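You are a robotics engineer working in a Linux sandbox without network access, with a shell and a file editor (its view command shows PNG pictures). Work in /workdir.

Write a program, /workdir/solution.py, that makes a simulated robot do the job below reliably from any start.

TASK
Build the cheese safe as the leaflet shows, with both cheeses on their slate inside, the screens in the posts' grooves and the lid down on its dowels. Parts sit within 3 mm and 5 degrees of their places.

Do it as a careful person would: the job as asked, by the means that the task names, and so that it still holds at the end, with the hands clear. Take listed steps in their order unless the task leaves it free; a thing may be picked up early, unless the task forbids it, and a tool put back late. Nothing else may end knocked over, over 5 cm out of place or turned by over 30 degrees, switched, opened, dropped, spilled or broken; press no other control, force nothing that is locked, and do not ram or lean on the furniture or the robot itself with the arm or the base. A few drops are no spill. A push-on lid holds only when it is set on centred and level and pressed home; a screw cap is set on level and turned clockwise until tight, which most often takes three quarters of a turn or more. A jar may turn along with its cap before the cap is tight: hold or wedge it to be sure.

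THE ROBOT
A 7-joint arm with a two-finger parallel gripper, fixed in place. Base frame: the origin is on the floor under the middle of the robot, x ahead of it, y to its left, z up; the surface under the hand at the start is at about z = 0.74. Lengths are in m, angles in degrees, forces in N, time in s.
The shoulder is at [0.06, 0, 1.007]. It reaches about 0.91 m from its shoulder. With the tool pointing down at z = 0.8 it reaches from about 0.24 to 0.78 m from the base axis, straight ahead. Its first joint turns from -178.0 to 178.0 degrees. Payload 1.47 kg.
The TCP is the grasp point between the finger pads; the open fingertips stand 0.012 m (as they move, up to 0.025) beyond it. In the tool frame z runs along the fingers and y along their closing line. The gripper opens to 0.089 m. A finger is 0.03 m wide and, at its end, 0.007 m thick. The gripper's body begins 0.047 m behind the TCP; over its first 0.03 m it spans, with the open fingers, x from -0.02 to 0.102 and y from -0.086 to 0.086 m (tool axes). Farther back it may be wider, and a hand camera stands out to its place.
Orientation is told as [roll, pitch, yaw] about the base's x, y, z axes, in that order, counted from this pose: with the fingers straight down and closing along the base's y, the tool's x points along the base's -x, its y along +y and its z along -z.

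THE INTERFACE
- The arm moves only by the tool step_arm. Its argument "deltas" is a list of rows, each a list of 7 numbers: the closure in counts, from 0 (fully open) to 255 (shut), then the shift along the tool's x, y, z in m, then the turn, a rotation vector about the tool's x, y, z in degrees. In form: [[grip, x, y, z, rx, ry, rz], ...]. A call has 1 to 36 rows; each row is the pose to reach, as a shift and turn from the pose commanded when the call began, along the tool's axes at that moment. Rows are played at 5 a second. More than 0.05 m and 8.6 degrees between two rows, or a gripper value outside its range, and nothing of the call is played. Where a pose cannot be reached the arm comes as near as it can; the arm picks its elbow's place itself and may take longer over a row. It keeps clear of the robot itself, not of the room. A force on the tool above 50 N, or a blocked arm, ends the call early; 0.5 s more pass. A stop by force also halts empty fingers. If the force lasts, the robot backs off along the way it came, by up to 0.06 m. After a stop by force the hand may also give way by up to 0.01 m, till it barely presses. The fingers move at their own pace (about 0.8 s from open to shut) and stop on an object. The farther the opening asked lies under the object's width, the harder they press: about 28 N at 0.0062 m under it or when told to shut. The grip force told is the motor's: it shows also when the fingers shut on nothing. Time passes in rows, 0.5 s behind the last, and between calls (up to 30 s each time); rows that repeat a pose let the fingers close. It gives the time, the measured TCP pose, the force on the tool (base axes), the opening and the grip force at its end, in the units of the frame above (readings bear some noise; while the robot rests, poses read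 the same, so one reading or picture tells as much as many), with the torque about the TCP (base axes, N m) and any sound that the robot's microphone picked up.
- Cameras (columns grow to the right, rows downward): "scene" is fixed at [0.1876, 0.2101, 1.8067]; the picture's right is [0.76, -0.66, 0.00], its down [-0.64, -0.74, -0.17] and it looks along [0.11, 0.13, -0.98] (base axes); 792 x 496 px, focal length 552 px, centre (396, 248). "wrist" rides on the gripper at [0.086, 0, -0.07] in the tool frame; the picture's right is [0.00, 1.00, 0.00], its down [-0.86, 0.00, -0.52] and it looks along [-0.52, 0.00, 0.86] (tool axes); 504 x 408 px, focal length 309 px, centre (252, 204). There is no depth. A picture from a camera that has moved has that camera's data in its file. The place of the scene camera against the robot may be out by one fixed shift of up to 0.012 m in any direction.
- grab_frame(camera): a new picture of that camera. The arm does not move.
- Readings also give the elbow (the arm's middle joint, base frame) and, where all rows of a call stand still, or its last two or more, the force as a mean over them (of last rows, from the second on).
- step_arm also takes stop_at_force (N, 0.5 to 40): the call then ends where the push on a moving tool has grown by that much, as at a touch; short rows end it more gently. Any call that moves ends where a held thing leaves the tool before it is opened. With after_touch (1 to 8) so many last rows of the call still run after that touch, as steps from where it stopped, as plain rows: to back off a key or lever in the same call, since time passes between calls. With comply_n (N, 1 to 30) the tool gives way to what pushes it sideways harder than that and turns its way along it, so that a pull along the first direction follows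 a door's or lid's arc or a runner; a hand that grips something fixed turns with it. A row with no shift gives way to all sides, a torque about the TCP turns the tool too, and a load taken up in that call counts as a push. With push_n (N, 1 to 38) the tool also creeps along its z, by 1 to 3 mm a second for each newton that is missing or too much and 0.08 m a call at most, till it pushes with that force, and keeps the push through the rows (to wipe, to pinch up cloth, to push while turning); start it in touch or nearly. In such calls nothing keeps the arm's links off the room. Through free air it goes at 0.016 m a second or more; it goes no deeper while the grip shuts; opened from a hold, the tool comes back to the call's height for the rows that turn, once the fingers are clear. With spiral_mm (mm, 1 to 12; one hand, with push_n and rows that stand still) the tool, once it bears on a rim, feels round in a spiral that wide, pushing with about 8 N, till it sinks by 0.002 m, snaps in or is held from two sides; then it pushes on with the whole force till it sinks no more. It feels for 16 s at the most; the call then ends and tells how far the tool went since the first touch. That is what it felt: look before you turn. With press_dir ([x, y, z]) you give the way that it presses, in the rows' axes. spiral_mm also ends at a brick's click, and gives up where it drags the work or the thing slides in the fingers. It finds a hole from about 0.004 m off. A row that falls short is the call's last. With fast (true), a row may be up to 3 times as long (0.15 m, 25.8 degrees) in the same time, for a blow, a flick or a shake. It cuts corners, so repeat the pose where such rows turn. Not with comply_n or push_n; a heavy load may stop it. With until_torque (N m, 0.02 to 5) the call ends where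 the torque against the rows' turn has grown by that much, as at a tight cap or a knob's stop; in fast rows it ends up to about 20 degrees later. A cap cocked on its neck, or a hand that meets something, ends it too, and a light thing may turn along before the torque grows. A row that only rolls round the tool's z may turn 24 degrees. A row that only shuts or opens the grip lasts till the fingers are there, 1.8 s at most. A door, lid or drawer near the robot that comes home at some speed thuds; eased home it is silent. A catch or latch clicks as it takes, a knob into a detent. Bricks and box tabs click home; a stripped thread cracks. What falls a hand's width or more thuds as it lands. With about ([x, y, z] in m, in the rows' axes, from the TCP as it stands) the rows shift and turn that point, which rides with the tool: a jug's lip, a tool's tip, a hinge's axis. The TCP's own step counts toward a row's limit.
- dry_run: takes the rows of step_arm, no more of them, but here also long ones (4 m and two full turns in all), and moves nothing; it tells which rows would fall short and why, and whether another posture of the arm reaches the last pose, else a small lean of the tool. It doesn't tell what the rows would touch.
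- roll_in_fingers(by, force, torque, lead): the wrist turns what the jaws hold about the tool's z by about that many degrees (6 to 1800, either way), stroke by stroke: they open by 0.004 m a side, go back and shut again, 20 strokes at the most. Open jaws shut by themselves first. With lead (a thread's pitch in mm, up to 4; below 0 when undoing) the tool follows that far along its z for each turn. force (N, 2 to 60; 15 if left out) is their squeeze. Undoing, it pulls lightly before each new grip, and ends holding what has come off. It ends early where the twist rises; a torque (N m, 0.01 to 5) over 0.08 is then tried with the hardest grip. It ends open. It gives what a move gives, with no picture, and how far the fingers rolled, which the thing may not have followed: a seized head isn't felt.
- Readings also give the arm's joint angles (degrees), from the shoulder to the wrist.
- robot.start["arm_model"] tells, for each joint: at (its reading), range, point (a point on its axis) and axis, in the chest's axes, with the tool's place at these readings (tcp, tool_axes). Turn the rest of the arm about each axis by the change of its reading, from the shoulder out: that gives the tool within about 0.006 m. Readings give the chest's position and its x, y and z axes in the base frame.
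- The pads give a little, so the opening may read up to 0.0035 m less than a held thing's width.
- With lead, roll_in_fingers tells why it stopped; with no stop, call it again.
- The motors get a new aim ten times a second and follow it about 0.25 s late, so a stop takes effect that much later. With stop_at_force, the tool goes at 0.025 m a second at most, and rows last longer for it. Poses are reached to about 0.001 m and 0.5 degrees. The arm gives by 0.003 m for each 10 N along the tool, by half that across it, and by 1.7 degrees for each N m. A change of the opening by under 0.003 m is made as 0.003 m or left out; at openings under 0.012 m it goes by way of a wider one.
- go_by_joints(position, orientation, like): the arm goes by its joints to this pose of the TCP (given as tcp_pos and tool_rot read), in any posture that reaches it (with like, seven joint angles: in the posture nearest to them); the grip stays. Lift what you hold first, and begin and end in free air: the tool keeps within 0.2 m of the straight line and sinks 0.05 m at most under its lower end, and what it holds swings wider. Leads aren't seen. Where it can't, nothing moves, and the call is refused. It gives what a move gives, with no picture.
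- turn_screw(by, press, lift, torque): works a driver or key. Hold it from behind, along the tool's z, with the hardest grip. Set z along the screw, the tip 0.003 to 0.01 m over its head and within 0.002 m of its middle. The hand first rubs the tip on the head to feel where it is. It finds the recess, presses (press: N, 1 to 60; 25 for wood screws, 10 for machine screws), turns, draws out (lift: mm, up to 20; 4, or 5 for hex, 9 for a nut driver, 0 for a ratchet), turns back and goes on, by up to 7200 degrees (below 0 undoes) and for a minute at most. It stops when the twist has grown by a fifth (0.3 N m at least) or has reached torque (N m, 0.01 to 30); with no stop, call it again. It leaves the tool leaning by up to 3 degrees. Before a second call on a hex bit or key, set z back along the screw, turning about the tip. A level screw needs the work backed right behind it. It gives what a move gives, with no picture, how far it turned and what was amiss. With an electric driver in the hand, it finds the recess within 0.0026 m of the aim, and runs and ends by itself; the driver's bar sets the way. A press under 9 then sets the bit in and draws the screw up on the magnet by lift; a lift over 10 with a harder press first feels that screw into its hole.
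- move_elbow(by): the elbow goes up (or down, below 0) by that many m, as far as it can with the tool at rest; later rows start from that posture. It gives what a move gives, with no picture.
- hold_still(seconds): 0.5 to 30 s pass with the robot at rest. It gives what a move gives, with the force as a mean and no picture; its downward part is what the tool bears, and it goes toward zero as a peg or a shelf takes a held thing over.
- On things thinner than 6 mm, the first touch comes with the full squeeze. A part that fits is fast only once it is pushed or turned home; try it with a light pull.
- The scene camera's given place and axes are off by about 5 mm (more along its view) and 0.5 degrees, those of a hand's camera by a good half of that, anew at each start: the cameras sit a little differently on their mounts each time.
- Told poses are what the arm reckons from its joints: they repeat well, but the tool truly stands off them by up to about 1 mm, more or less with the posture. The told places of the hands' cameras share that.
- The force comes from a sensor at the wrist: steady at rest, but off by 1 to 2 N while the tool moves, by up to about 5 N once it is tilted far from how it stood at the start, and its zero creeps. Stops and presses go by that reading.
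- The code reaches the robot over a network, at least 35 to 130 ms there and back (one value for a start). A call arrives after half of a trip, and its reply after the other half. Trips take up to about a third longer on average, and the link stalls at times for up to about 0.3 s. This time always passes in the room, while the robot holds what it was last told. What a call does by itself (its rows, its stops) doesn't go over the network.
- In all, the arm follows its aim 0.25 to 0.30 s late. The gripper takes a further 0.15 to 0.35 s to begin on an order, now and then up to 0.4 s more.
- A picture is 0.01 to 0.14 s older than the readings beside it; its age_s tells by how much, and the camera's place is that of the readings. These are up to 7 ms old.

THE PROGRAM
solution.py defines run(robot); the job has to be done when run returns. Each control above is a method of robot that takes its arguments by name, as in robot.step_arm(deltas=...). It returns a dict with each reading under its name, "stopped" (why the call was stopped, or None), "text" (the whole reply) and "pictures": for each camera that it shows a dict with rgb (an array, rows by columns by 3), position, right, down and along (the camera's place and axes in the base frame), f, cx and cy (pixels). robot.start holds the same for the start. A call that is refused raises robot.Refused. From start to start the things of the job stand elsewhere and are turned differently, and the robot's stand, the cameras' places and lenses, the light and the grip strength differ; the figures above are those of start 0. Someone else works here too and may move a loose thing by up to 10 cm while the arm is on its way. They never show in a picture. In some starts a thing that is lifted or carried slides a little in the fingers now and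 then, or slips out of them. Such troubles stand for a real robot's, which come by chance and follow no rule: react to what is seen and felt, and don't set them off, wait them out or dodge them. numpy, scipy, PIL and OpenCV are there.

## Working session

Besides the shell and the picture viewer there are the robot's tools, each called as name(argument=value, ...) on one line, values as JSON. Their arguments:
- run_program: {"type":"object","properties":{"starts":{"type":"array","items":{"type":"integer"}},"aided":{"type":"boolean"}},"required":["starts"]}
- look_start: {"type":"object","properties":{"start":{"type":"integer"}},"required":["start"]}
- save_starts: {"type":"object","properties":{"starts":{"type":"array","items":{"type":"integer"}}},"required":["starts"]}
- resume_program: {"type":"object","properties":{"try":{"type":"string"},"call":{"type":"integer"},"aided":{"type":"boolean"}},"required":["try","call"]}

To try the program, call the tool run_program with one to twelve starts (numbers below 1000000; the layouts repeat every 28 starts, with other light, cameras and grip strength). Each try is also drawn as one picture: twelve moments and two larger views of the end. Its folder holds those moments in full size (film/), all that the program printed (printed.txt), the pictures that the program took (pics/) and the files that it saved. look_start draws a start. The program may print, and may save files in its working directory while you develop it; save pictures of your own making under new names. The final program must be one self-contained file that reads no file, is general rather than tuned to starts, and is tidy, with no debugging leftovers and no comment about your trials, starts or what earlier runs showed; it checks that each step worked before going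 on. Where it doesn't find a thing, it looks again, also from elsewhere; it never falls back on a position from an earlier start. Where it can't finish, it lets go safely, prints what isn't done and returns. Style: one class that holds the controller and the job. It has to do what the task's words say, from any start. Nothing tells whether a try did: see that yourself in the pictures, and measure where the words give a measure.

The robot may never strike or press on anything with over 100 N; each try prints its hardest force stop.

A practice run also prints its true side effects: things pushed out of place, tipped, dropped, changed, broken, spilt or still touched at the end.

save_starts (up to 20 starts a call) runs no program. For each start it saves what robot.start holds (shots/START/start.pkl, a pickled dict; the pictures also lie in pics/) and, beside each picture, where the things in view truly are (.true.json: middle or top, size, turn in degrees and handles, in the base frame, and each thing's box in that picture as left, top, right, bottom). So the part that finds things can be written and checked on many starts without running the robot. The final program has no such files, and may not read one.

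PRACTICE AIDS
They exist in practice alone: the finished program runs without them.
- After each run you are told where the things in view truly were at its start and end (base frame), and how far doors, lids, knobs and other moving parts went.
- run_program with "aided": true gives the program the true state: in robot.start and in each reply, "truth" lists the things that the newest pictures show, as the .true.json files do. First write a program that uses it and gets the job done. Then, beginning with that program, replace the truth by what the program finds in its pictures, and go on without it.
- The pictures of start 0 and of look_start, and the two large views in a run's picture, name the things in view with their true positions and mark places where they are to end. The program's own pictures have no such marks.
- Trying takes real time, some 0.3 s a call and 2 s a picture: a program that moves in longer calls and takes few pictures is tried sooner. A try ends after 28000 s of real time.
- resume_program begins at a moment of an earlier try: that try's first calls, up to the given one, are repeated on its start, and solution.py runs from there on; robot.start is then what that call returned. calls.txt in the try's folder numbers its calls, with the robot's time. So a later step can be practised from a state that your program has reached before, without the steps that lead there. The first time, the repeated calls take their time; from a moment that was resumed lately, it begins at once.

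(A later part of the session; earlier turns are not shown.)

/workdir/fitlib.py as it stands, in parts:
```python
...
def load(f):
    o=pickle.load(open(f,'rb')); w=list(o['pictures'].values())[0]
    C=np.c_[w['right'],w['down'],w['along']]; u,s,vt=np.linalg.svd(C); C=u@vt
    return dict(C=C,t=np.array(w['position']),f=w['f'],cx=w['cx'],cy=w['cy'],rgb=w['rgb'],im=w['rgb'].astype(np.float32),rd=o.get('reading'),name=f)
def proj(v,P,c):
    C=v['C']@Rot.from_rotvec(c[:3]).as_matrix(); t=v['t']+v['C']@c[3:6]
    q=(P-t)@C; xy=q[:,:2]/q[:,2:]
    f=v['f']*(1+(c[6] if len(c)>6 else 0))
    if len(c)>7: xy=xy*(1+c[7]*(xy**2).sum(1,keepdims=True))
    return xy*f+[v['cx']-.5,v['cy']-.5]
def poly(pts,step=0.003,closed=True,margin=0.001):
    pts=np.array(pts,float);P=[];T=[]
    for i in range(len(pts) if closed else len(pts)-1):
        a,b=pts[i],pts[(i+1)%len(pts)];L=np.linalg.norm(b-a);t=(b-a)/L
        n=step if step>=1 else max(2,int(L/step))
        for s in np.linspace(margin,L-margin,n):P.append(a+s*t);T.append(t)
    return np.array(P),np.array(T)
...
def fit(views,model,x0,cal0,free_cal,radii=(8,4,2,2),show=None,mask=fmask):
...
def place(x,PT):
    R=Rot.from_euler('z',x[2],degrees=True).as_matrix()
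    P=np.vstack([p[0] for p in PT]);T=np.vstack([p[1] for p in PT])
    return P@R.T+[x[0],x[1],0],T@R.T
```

```bash
cd /workdir; cat > m7.py <<'E'
from fitlib import *
cal=np.load('cal11.npy')
L=lambda *a:[load('runs/005_start11/%s.pkl'%p) for p in a]
V=L('S0','S1','P1','P2','P4')
# screens: top faces
def model(x):
    PT=[]
    for k,(y,h) in enumerate(zip((-.06,-.02,.02,.06),(.058,.058,.078,.078))):
        y=y+x[5+k]
        for s in(-1,1):
            PT.append(poly([(-h+.018,y+s*x[4],x[3]),(h-.018,y+s*x[4],x[3])],20,False))
    return place(x,PT)
x,_,_=fit(V,lambda z:model(np.r_[.2164,z[0],z[1],z[2],z[3],0,z[4:]]),[.5724,-39,.862,.003,0,0,0],cal,[],radii=(3,2,2,1.5));print(x)
x=np.r_[.2164,x[:4],0,x[4:]]
def ortho(v,z,x,half=.1,res=.0002):
    g=np.arange(-half,half,res);X,Y=np.meshgrid(g,-g);P=place(x,[(np.c_[X.ravel(),Y.ravel(),0*X.ravel()+z],np.zeros((X.size,3)))])[0]
    uv=proj(v,P,cal).astype(np.float32).reshape(len(g),len(g),2)
    im=cv2.remap(v['rgb'][:,:,::-1].copy(),uv,None,cv2.INTER_CUBIC)
    for t in range(0,len(g),50):
        cv2.line(im,(t,0),(t,12 if t%250 else 30),(255,255,255));cv2.line(im,(0,t),(12 if t%250 else 30,t),(255,255,255))
    return im
cv2.imwrite('v/a.jpg',np.vstack([np.hstack([ortho(V[1],.7675,x),ortho(V[4],.7675,x)]),np.hstack([ortho(V[1],.8615,x),ortho(V[0],.8615,x)])]))
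# posts
V=L('P1','P2','P3','P4')
def pm(x):
    PT=[]
    for k in range(4):
        cx=(k-1.5)*x[3]
        a=np.arange(12)*np.pi/6
        PT.append((np.c_[cx+x[5]*np.cos(a),x[5]*np.sin(a),0*a+x[4]],np.c_[-np.sin(a),np.cos(a),0*a]))
    return place(x,PT)
y,_,_=fit(V,pm,[.1168,.4595,-50,.058,.887,.0028],cal,[],radii=(2,1.5,1.5));print('posts',y)
E
python3 m7.py
```

```text
med res 0.21483035918965365 690
[  0.5729 -39.1712   0.8614   0.0028   0.       0.0001   0.    ]
med res 0.24327329859875402 183
posts [  0.1168   0.4596 -50.2224   0.0582   0.8868   0.0028]
```

View /workdir/v/a.jpg

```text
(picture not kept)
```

```bash
cd /workdir; ls; cat base.py; cat fitlib.py; cat mont.py
```

```text
base.py
cal11.npy
fitlib.py
m1.py
m2.py
m3.py
m4.py
m5.py
m6.py
m7.py
mont.py
pics
runs
shots
solution.py
start0
tile.py
v
import numpy as np, cv2, pickle, os, json
from scipy.spatial.transform import Rotation as Rot
R0=np.diag([-1.,1,-1])
def rot(yaw,pitch=0,roll=0):
    return Rot.from_euler('xyz',[roll,pitch,yaw],degrees=True).as_matrix()@R0
class B:
    def __init__(s,robot):
        s.r=robot; s.take(robot.start); s.g=0; s.log=[]
    def take(s,o):
        s.o=o; s.p=np.array(o['tcp_pos']); a=o['tool_rot']; s.R=rot(a[2],a[1],a[0])
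        if o.get('truth'): s.truth=o['truth']
        return o
    def rows(s,p,R,g,v=0.04,w=8):
        d=s.R.T@(np.array(p)-s.p); rv=Rot.from_matrix(s.R.T@R).as_rotvec(degrees=True)
        n=int(max(1,np.ceil(np.linalg.norm(d)/v),np.ceil(np.linalg.norm(rv)/w)))
        return [[g,*map(float,d*k/n),*map(float,rv*k/n)] for k in range(1,n+1)]
    def move(s,p,R=None,g=None,v=0.04,**kw):
        if R is None: R=s.R
        if g is not None: s.g=g
        rows=s.rows(p,R,s.g,v)
        while len(rows)>36:
            s.take(s.r.step_arm(deltas=rows[:36],**kw)); rows=s.rows(p,R,s.g,v)
        return s.take(s.r.step_arm(deltas=rows,**kw))
    def snap(s,name,cam='wrist'):
        o=s.r.grab_frame(camera=cam); o["reading"]={k:v for k,v in s.o.items() if k!="pictures"}
        pickle.dump(o,open(name+'.pkl','wb'))
        cv2.imwrite(name+'.png',o['pictures'][cam]['rgb'][:,:,::-1])
        return o['pictures'][cam]
    def view(s,target,dist,yaw,pitch=0):
        R=rot(yaw,pitch)
        cam=np.array(target)-dist*R@np.array([-0.52,0,0.854])
        return s.move(cam-R@np.array([0.086,0,-0.07]),R)
    def go(s,p,yaw,g=None,pitch=0,v=0.04,fine=False,**kw):
        if g is not None: s.g=g
        cur=np.degrees(np.arctan2(-s.R[1,0],-s.R[0,0])); az=np.degrees(np.arctan2(s.p[1],s.p[0]-.06))
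        cur=(cur-az)%360-360+az
        az2=np.degrees(np.arctan2(p[1],p[0]-.06)); yaw=(yaw-az2)%360-360+az2
        if abs(yaw-cur)>170: s.move((s.p+p)/2,rot((cur+yaw)/2,pitch))
        o=s.move(p,rot(yaw,pitch),v=v,**kw)
        if fine:
            for _ in range(2): o=s.move(p,rot(yaw,pitch))
        return o
    def say(s,t):
        o=s.o; print(t,'p',o['tcp_pos'],o['tool_rot'],'F',o['force'],'T',o['wrist_torque'],'open',o['opening'],o['gripper_force'],'|',o['stopped'],o.get('sound'),[k for k in o if k not in KN])
    def grip(s,g):
        s.g=g; return s.take(s.r.step_arm(deltas=[[g,0,0,0,0,0,0]]))
KN=['stopped', 'text', 't', 'tcp_pos', 'tool_rot', 'force', 'wrist_torque', 'opening', 'gripper_force', 'joint angles', 'elbow', "joints allow a turn about the tool's z of", 'chest position', 'chest axes', 'truth', 'pictures']
def cnt(w): return int(np.clip(round(255*(1-w/0.0889)),0,255))
import pickle,glob,numpy as np,cv2
from base import rot
from scipy.spatial.transform import Rotation as Rot
from scipy.optimize import least_squares
from scipy.ndimage import map_coordinates
np.set_printoptions(precision=4,suppress=True,linewidth=150)
def load(f):
    o=pickle.load(open(f,'rb')); w=list(o['pictures'].values())[0]
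    C=np.c_[w['right'],w['down'],w['along']]; u,s,vt=np.linalg.svd(C); C=u@vt
    return dict(C=C,t=np.array(w['position']),f=w['f'],cx=w['cx'],cy=w['cy'],rgb=w['rgb'],im=w['rgb'].astype(np.float32),rd=o.get('reading'),name=f)
def proj(v,P,c):
    C=v['C']@Rot.from_rotvec(c[:3]).as_matrix(); t=v['t']+v['C']@c[3:6]
    q=(P-t)@C; xy=q[:,:2]/q[:,2:]
    f=v['f']*(1+(c[6] if len(c)>6 else 0))
    if len(c)>7: xy=xy*(1+c[7]*(xy**2).sum(1,keepdims=True))
    return xy*f+[v['cx']-.5,v['cy']-.5]
def poly(pts,step=0.003,closed=True,margin=0.001):
    pts=np.array(pts,float);P=[];T=[]
    for i in range(len(pts) if closed else len(pts)-1):
        a,b=pts[i],pts[(i+1)%len(pts)];L=np.linalg.norm(b-a);t=(b-a)/L
        n=step if step>=1 else max(2,int(L/step))
        for s in np.linspace(margin,L-margin,n):P.append(a+s*t);T.append(t)
    return np.array(P),np.array(T)
def rect(a,b,z,x=0,y=0): return [(x-a,y-b,z),(x+a,y-b,z),(x+a,y+b,z),(x-a,y+b,z)]
def search(v,uv,n,r):
    s=np.arange(-r-1,r+1.01,0.5); xy=uv[:,None]+n[:,None]*s[None,:,None]
    pr=np.stack([map_coordinates(v['im'][...,k],[xy[...,1],xy[...,0]],order=1,mode='nearest') for k in range(3)],-1)
    g=np.linalg.norm(pr[:,2:]-pr[:,:-2],axis=2); s=s[1:-1]
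    k=np.clip(g.argmax(1),1,len(s)-2);i=np.arange(len(g))
    a,b,c=g[i,k-1],g[i,k],g[i,k+1]
    return s[k]+0.5*np.clip(0.5*(a-c)/np.minimum(a-2*b+c,-1e-6),-1,1),b
def fmask(uv):
    x=np.abs(uv[:,0]-252);y=uv[:,1]
    return (x<248)&(y>3)&(y<404)&~((x>105)&(y>250))
def fit(views,model,x0,cal0,free_cal,radii=(8,4,2,2),show=None,mask=fmask):
    x=np.array(x0,float);cal=np.array(cal0,float);nx=len(x)
    for r in radii:
        obs=[]
        P,T=model(x)
        for v in views:
            uv=proj(v,P,cal);d=proj(v,P+T*1e-4,cal)-uv;n=np.c_[-d[:,1],d[:,0]];n/=np.linalg.norm(n,axis=1,keepdims=True)
            s,g=search(v,uv,n,r);ok=mask(uv)&(g>8)
            obs.append((ok,(uv+n*s[:,None])[ok],n[ok]))
        def res(z):
            c=cal.copy();c[free_cal]=z[nx:];P,_=model(z[:nx])
            return np.concatenate([((proj(v,P[ok],c)-q)*n).sum(1) for v,(ok,q,n) in zip(views,obs)])
        o=least_squares(res,np.r_[x,cal[free_cal]],loss='cauchy',f_scale=max(.3,r/6),x_scale='jac')
        x=o.x[:nx];cal[free_cal]=o.x[nx:]
    print('med res',np.median(np.abs(o.fun)),len(o.fun))
    if show: draw(views,model(x)[0],cal,show)
    return x,cal,obs
def draw(views,P,cal,name,sc=4,cols=2):
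    ims=[]
    for v in views:
        uv=proj(v,P,cal);lo=np.clip(uv.min(0)-8,0,[480,380]).astype(int);hi=np.clip(uv.max(0)+8,20,[504,408]).astype(int)
        s=min(900/(hi-lo).max(),12)
        im=cv2.resize(v['rgb'][lo[1]:hi[1],lo[0]:hi[0],::-1],None,fx=s,fy=s,interpolation=cv2.INTER_CUBIC)
        for p in (uv-lo+.5)*s-.5: cv2.circle(im,(int(round(p[0])),int(round(p[1]))),1,(255,0,255),-1)
        ims.append(im)
    h=max(i.shape[0] for i in ims); w=max(i.shape[1] for i in ims)
    ims=[cv2.copyMakeBorder(i,0,h-i.shape[0],0,w-i.shape[1],0) for i in ims]
    while len(ims)%cols: ims.append(ims[0]*0)
    cv2.imwrite(name,np.vstack([np.hstack(ims[i:i+cols]) for i in range(0,len(ims),cols)]))
def place(x,PT):
    R=Rot.from_euler('z',x[2],degrees=True).as_matrix()
    P=np.vstack([p[0] for p in PT]);T=np.vstack([p[1] for p in PT])
    return P@R.T+[x[0],x[1],0],T@R.T
import sys,cv2,numpy as np,os
# mont.py out cols scale files
out,cols,sc=sys.argv[1],int(sys.argv[2]),float(sys.argv[3])
ims=[]
for f in sys.argv[4:]:
    im=cv2.imread(f); im=cv2.resize(im,None,fx=sc,fy=sc,interpolation=cv2.INTER_CUBIC if sc>1 else cv2.INTER_AREA)
    cv2.putText(im,os.path.basename(f)[:-4],(5,18),0,0.6,(0,255,0),2); ims.append(im)
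h=max(i.shape[0] for i in ims); w=max(i.shape[1] for i in ims)
ims=[cv2.copyMakeBorder(i,0,h-i.shape[0],0,w-i.shape[1],0) for i in ims]
while len(ims)%cols: ims.append(ims[0]*0)
cv2.imwrite(out,np.vstack([np.hstack(ims[i:i+cols]) for i in range(0,len(ims),cols)]),[cv2.IMWRITE_JPEG_QUALITY,92])
```

```bash
cd /workdir; ls shots/5 shots/5/pics; cat shots/5/pics/*scene*.true.json | head -150
```

```text
shots/5:
pics
start.pkl

shots/5/pics:
000_scene.json
000_scene.png
000_scene.true.json
000_wrist.json
000_wrist.png
000_wrist.true.json
{"time_s": 0.0, "things": [{"name": "cheese safe base", "centre": [0.486, 0.437, 0.75], "size": [0.216, 0.176, 0.02], "yaw": -89.0, "tilt": 0, "foot_top_z": [0.74, 0.76], "box": [396, 153, 480, 248]}, {"name": "grooved post", "centre": [0.099, 0.559, 0.818], "size": [0.024, 0.024, 0.14], "yaw": -33.0, "tilt": 0, "foot_top_z": [0.748, 0.887], "box": [256, 148, 281, 177]}, {"name": "grooved post", "centre": [0.147, 0.527, 0.818], "size": [0.024, 0.024, 0.14], "yaw": -33.0, "tilt": 0, "foot_top_z": [0.748, 0.887], "box": [279, 159, 303, 187]}, {"name": "grooved post", "centre": [0.196, 0.495, 0.818], "size": [0.024, 0.024, 0.14], "yaw": -33.0, "tilt": 0, "foot_top_z": [0.748, 0.887], "box": [302, 170, 324, 197]}, {"name": "grooved post", "centre": [0.244, 0.463, 0.818], "size": [0.024, 0.024, 0.14], "yaw": -33.0, "tilt": 0, "foot_top_z": [0.748, 0.887], "box": [325, 181, 345, 207]}, {"name": "short screen", "centre": [0.269, 0.622, 0.805], "size": [0.116, 0.006, 0.114], "yaw": -22.0, "tilt": 0, "foot_top_z": [0.748, 0.862], "box": [312, 114, 365, 146]}, {"name": "short screen", "centre": [0.284, 0.659, 0.805], "size": [0.116, 0.006, 0.114], "yaw": -22.0, "tilt": 0, "foot_top_z": [0.748, 0.862], "box": [317, 98, 369, 132]}, {"name": "long screen",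 "centre": [0.299, 0.696, 0.805], "size": [0.156, 0.006, 0.114], "yaw": -22.0, "tilt": 0, "foot_top_z": [0.748, 0.862], "box": [314, 81, 381, 120]}, {"name": "long screen", "centre": [0.314, 0.733, 0.805], "size": [0.156, 0.006, 0.114], "yaw": -22.0, "tilt": 0, "foot_top_z": [0.748, 0.862], "box": [319, 65, 385, 105]}, {"name": "cheese slate", "centre": [0.553, 0.125, 0.775], "size": [0.136, 0.094, 0.071], "yaw": -111.0, "tilt": 0, "foot_top_z": [0.74, 0.811], "box": [458, 291, 508, 356]}, {"name": "round cheese", "centre": [0.416, 0.248, 0.755], "size": [0.044, 0.044, 0.031], "yaw": 22.0, "tilt": 0, "foot_top_z": [0.74, 0.771], "box": [410, 269, 429, 288]}, {"name": "square cheese", "centre": [0.668, 0.062, 0.753], "size": [0.042, 0.042, 0.026], "yaw": 47.0, "tilt": 0, "foot_top_z": [0.74, 0.766], "box": [524, 332, 549, 356]}, {"name": "cheese safe lid", "centre": [0.724, 0.232, 0.762], "size": [0.216, 0.176, 0.044], "yaw": -40.0, "tilt": 0, "foot_top_z": [0.74, 0.784], "box": [489, 217, 603, 325]}, {"name": "post holder", "centre": [0.172, 0.511, 0.75], "size": [0.23, 0.064, 0.02], "yaw": -33.0, "tilt": 0, "foot_top_z": [0.74, 0.76], "box": [261, 155, 355, 219]}, {"name": "screen holder", "centre": [0.292, 0.678, 0.754], "size": [0.164, 0.16, 0.028], "yaw": -22.0, "tilt": 0, "foot_top_z": [0.74, 0.768], "box": [309, 83, 388, 156]}]}
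```

```bash
cd /workdir; python mont.py v/a.jpg 4 0.62 $(for s in 0 1 2 3 4 5 6 7 8 9 10 11; do echo shots/$s/pics/000_scene.png; done); ls runs/*
```

```text
runs/002_start1:
pics

runs/004_start11:
calls.txt
film
film.png
pics
printed.txt
solution.py

runs/005_start11:
L0.pkl
L0.png
L1.pkl
L1.png
L2.pkl
L2.png
L3.pkl
L3.png
L4.pkl
L4.png
L5.pkl
L5.png
L6.pkl
L6.png
P0.pkl
P0.png
P1.pkl
P1.png
P2.pkl
P2.png
P3.pkl
P3.png
P4.pkl
P4.png
S0.pkl
S0.png
S1.pkl
S1.png
calls.txt
cheese_safe_base.pkl
cheese_safe_base.png
cheese_safe_lid.pkl
cheese_safe_lid.png
cheese_slate.pkl
cheese_slate.png
film
film.png
pics
printed.txt
round_cheese.pkl
round_cheese.png
scene.pkl
scene.png
solution.py
square_cheese.pkl
square_cheese.png

runs/006_start11:
B00.pkl
B00.png
B01.pkl
B01.png
B02.pkl
B02.png
B03.pkl
B03.png
B04.pkl
B04.png
B05.pkl
B05.png
B06.pkl
B06.png
B07.pkl
B07.png
B08.pkl
B08.png
B09.pkl
B09.png
G000.pkl
G000.png
G060.pkl
G060.png
G110.pkl
G110.png
G150.pkl
G150.png
G190.pkl
G190.png
G230.pkl
G230.png
G255.pkl
G255.png
Gside.pkl
Gside.png
L00.pkl
L00.png
L01.pkl
L01.png
L02.pkl
L02.png
L03.pkl
L03.png
L04.pkl
L04.png
L05.pkl
L05.png
L06.pkl
L06.png
L07.pkl
L07.png
L08.pkl
L08.png
L09.pkl
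L09.png
L10.pkl
L10.png
L11.pkl
L11.png
L12.pkl
L12.png
W000.pkl
W000.png
W060.pkl
W060.png
W110.pkl
W110.png
W150.pkl
W150.png
W190.pkl
W190.png
W230.pkl
W230.png
W255.pkl
W255.png
calls.txt
film
film.png
pics
printed.txt
solution.py

runs/007_start11:
calls.txt
chro0.pkl
chro0.png
chro1.pkl
chro1.png
chro2.pkl
chro2.png
chsq0.pkl
chsq0.png
chsq1.pkl
chsq1.png
chsq2.pkl
chsq2.png
film
film.png
lich0.pkl
lich0.png
lich1.pkl
lich1.png
lich2.pkl
lich2.png
p0a.pkl
p0a.png
p0b.pkl
p0b.png
p0c.pkl
p0c.png
p0d.pkl
p0d.png
p0e.pkl
p0e.png
p0f.pkl
p0f.png
p0g.pkl
p0g.png
p1a.pkl
p1a.png
p1b.pkl
p1b.png
p1c.pkl
p1c.png
p1d.pkl
p1d.png
p1e.pkl
p1e.png
p1f.pkl
p1f.png
p1g.pkl
p1g.png
p2a.pkl
p2a.png
p2b.pkl
p2b.png
p2c.pkl
p2c.png
p2d.pkl
p2d.png
p2e.pkl
p2e.png
p2f.pkl
p2f.png
p2g.pkl
p2g.png
p3a.pkl
p3a.png
p3b.pkl
p3b.png
p3c.pkl
p3c.png
p3d.pkl
p3d.png
p3e.pkl
p3e.png
p3f.pkl
p3f.png
p3g.pkl
p3g.png
pics
posts.pkl
posts.png
printed.txt
slch0.pkl
slch0.png
slch1.pkl
slch1.png
slch2.pkl
slch2.png
solution.py
tenon.pkl
tenon.png

runs/008_start11:
calls.txt
film
film.png
pics
printed.txt
solution.py
```

View /workdir/v/a.jpg

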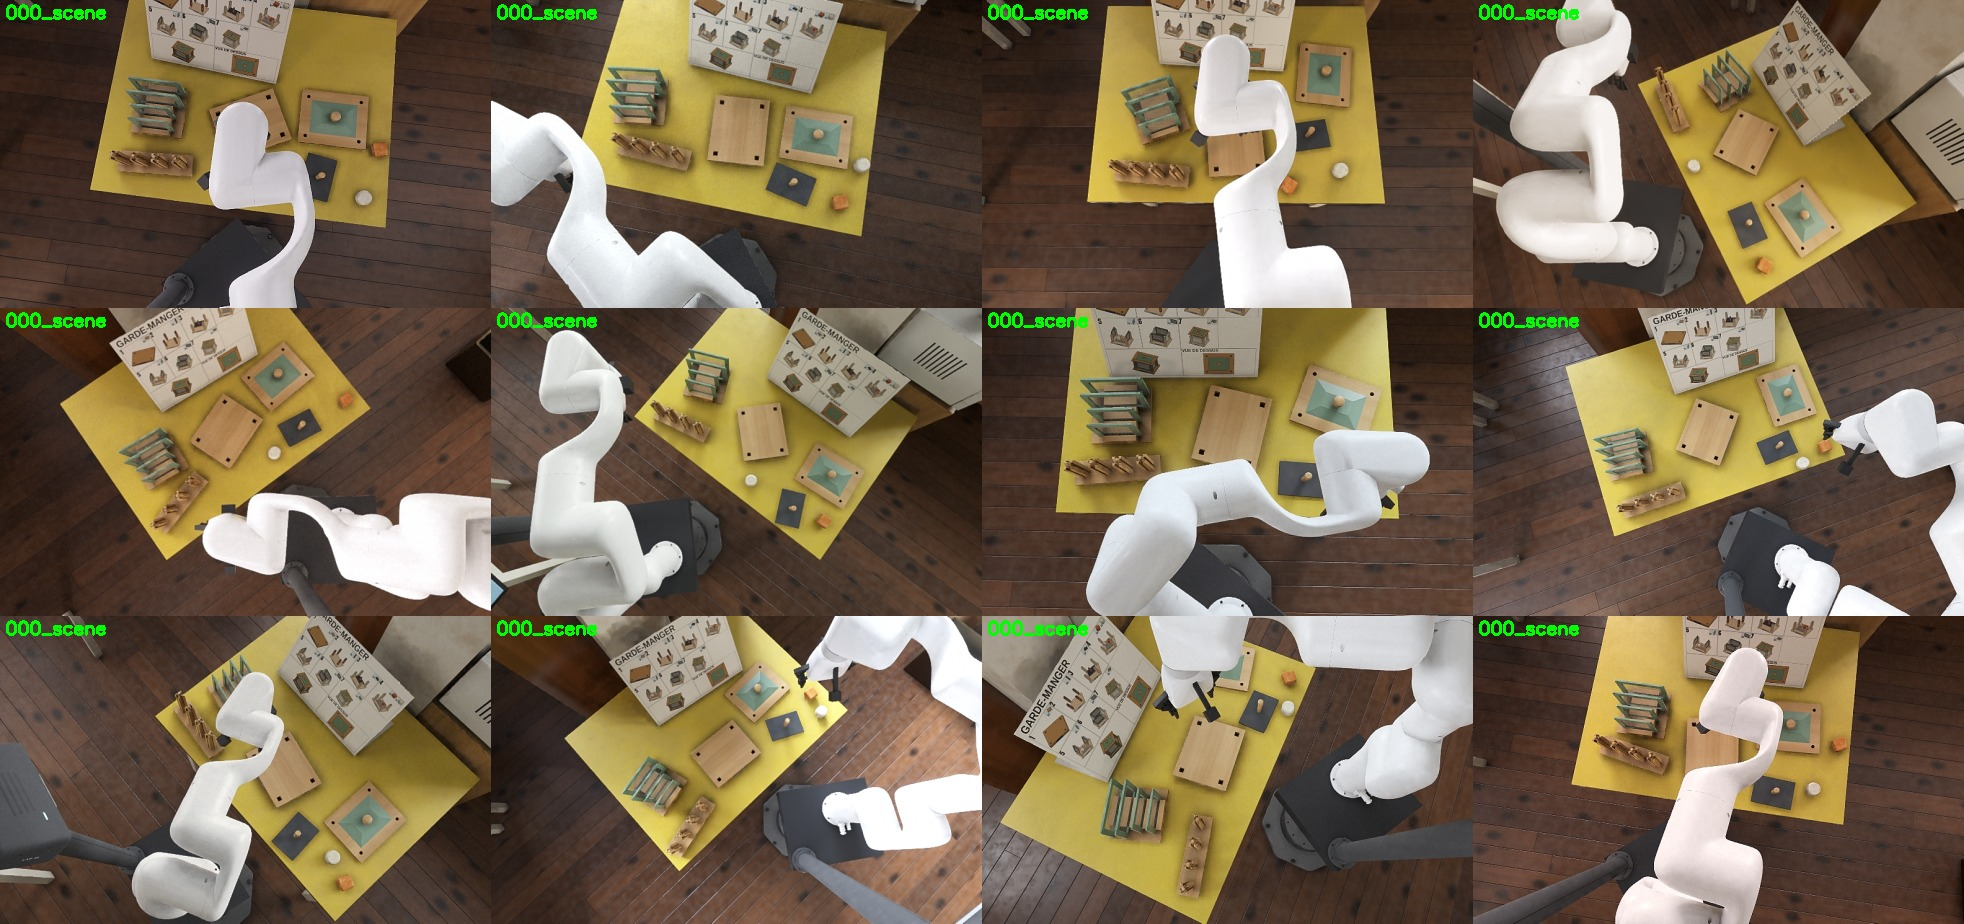

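```bash
cd /workdir; cat > lay.py <<'E'
import json,glob,numpy as np,cv2
def things(s):
    out=[]
    for c in ('scene','wrist'):
        for t in json.load(open(f'shots/{s}/pics/000_{c}.true.json'))['things']:
            if not any(u['name']==t['name'] and u['centre']==t['centre'] for u in out): out.append(t)
    return out
if __name__=='__main__':
    ims=[]
    for s in range(28):
        im=np.full((480,480,3),255,np.uint8);sc=380
        P=lambda p:(int(340-p[1]*sc),int(380-p[0]*sc))
        cv2.circle(im,P((.06,0)),int(.705*sc),(0,0,255),1);cv2.circle(im,P((.06,0)),3,(0,0,0),-1)
        for t in things(s):
            a=np.radians(t['yaw']);R=np.array([[np.cos(a),-np.sin(a)],[np.sin(a),np.cos(a)]])
            q=np.array([[1,1],[1,-1],[-1,-1],[-1,1]])*np.array(t['size'][:2])/2@R.T+t['centre'][:2]
            cv2.polylines(im,[np.array([P(p) for p in q])],True,(0,0,0),1,cv2.LINE_AA)
        cv2.putText(im,str(s),(5,25),0,.8,(0,128,0),2);ims.append(im)
        print(s,[(t['name'],t['centre'],t['yaw']) for t in things(s) if 'leaf' in t['name']])
    cv2.imwrite('v/a.png',np.vstack([np.hstack(ims[i:i+4]) for i in range(0,12,4)]))
    cv2.imwrite('v/b.png',np.vstack([np.hstack(ims[i:i+4]) for i in range(12,28,4)]))
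E
python lay.py
```

```text
0 []
1 []
2 [('cheese safe leaflet', [0.71, 0.586, 0.873], -57.0)]
3 []
4 []
5 []
6 []
7 []
8 [('cheese safe leaflet', [0.791, 0.295, 0.873], -83.0)]
9 []
10 [('cheese safe leaflet', [0.688, 0.524, 0.873], -55.0)]
11 [('cheese safe leaflet', [0.63, 0.567, 0.873], -37.0)]
12 []
13 []
14 []
15 []
16 [('cheese safe leaflet', [0.725, 0.398, 0.873], -67.0)]
17 []
18 []
19 []
20 []
21 []
22 []
23 []
24 []
25 [('cheese safe leaflet', [0.626, 0.667, 0.873], -46.0)]
26 []
27 []
```

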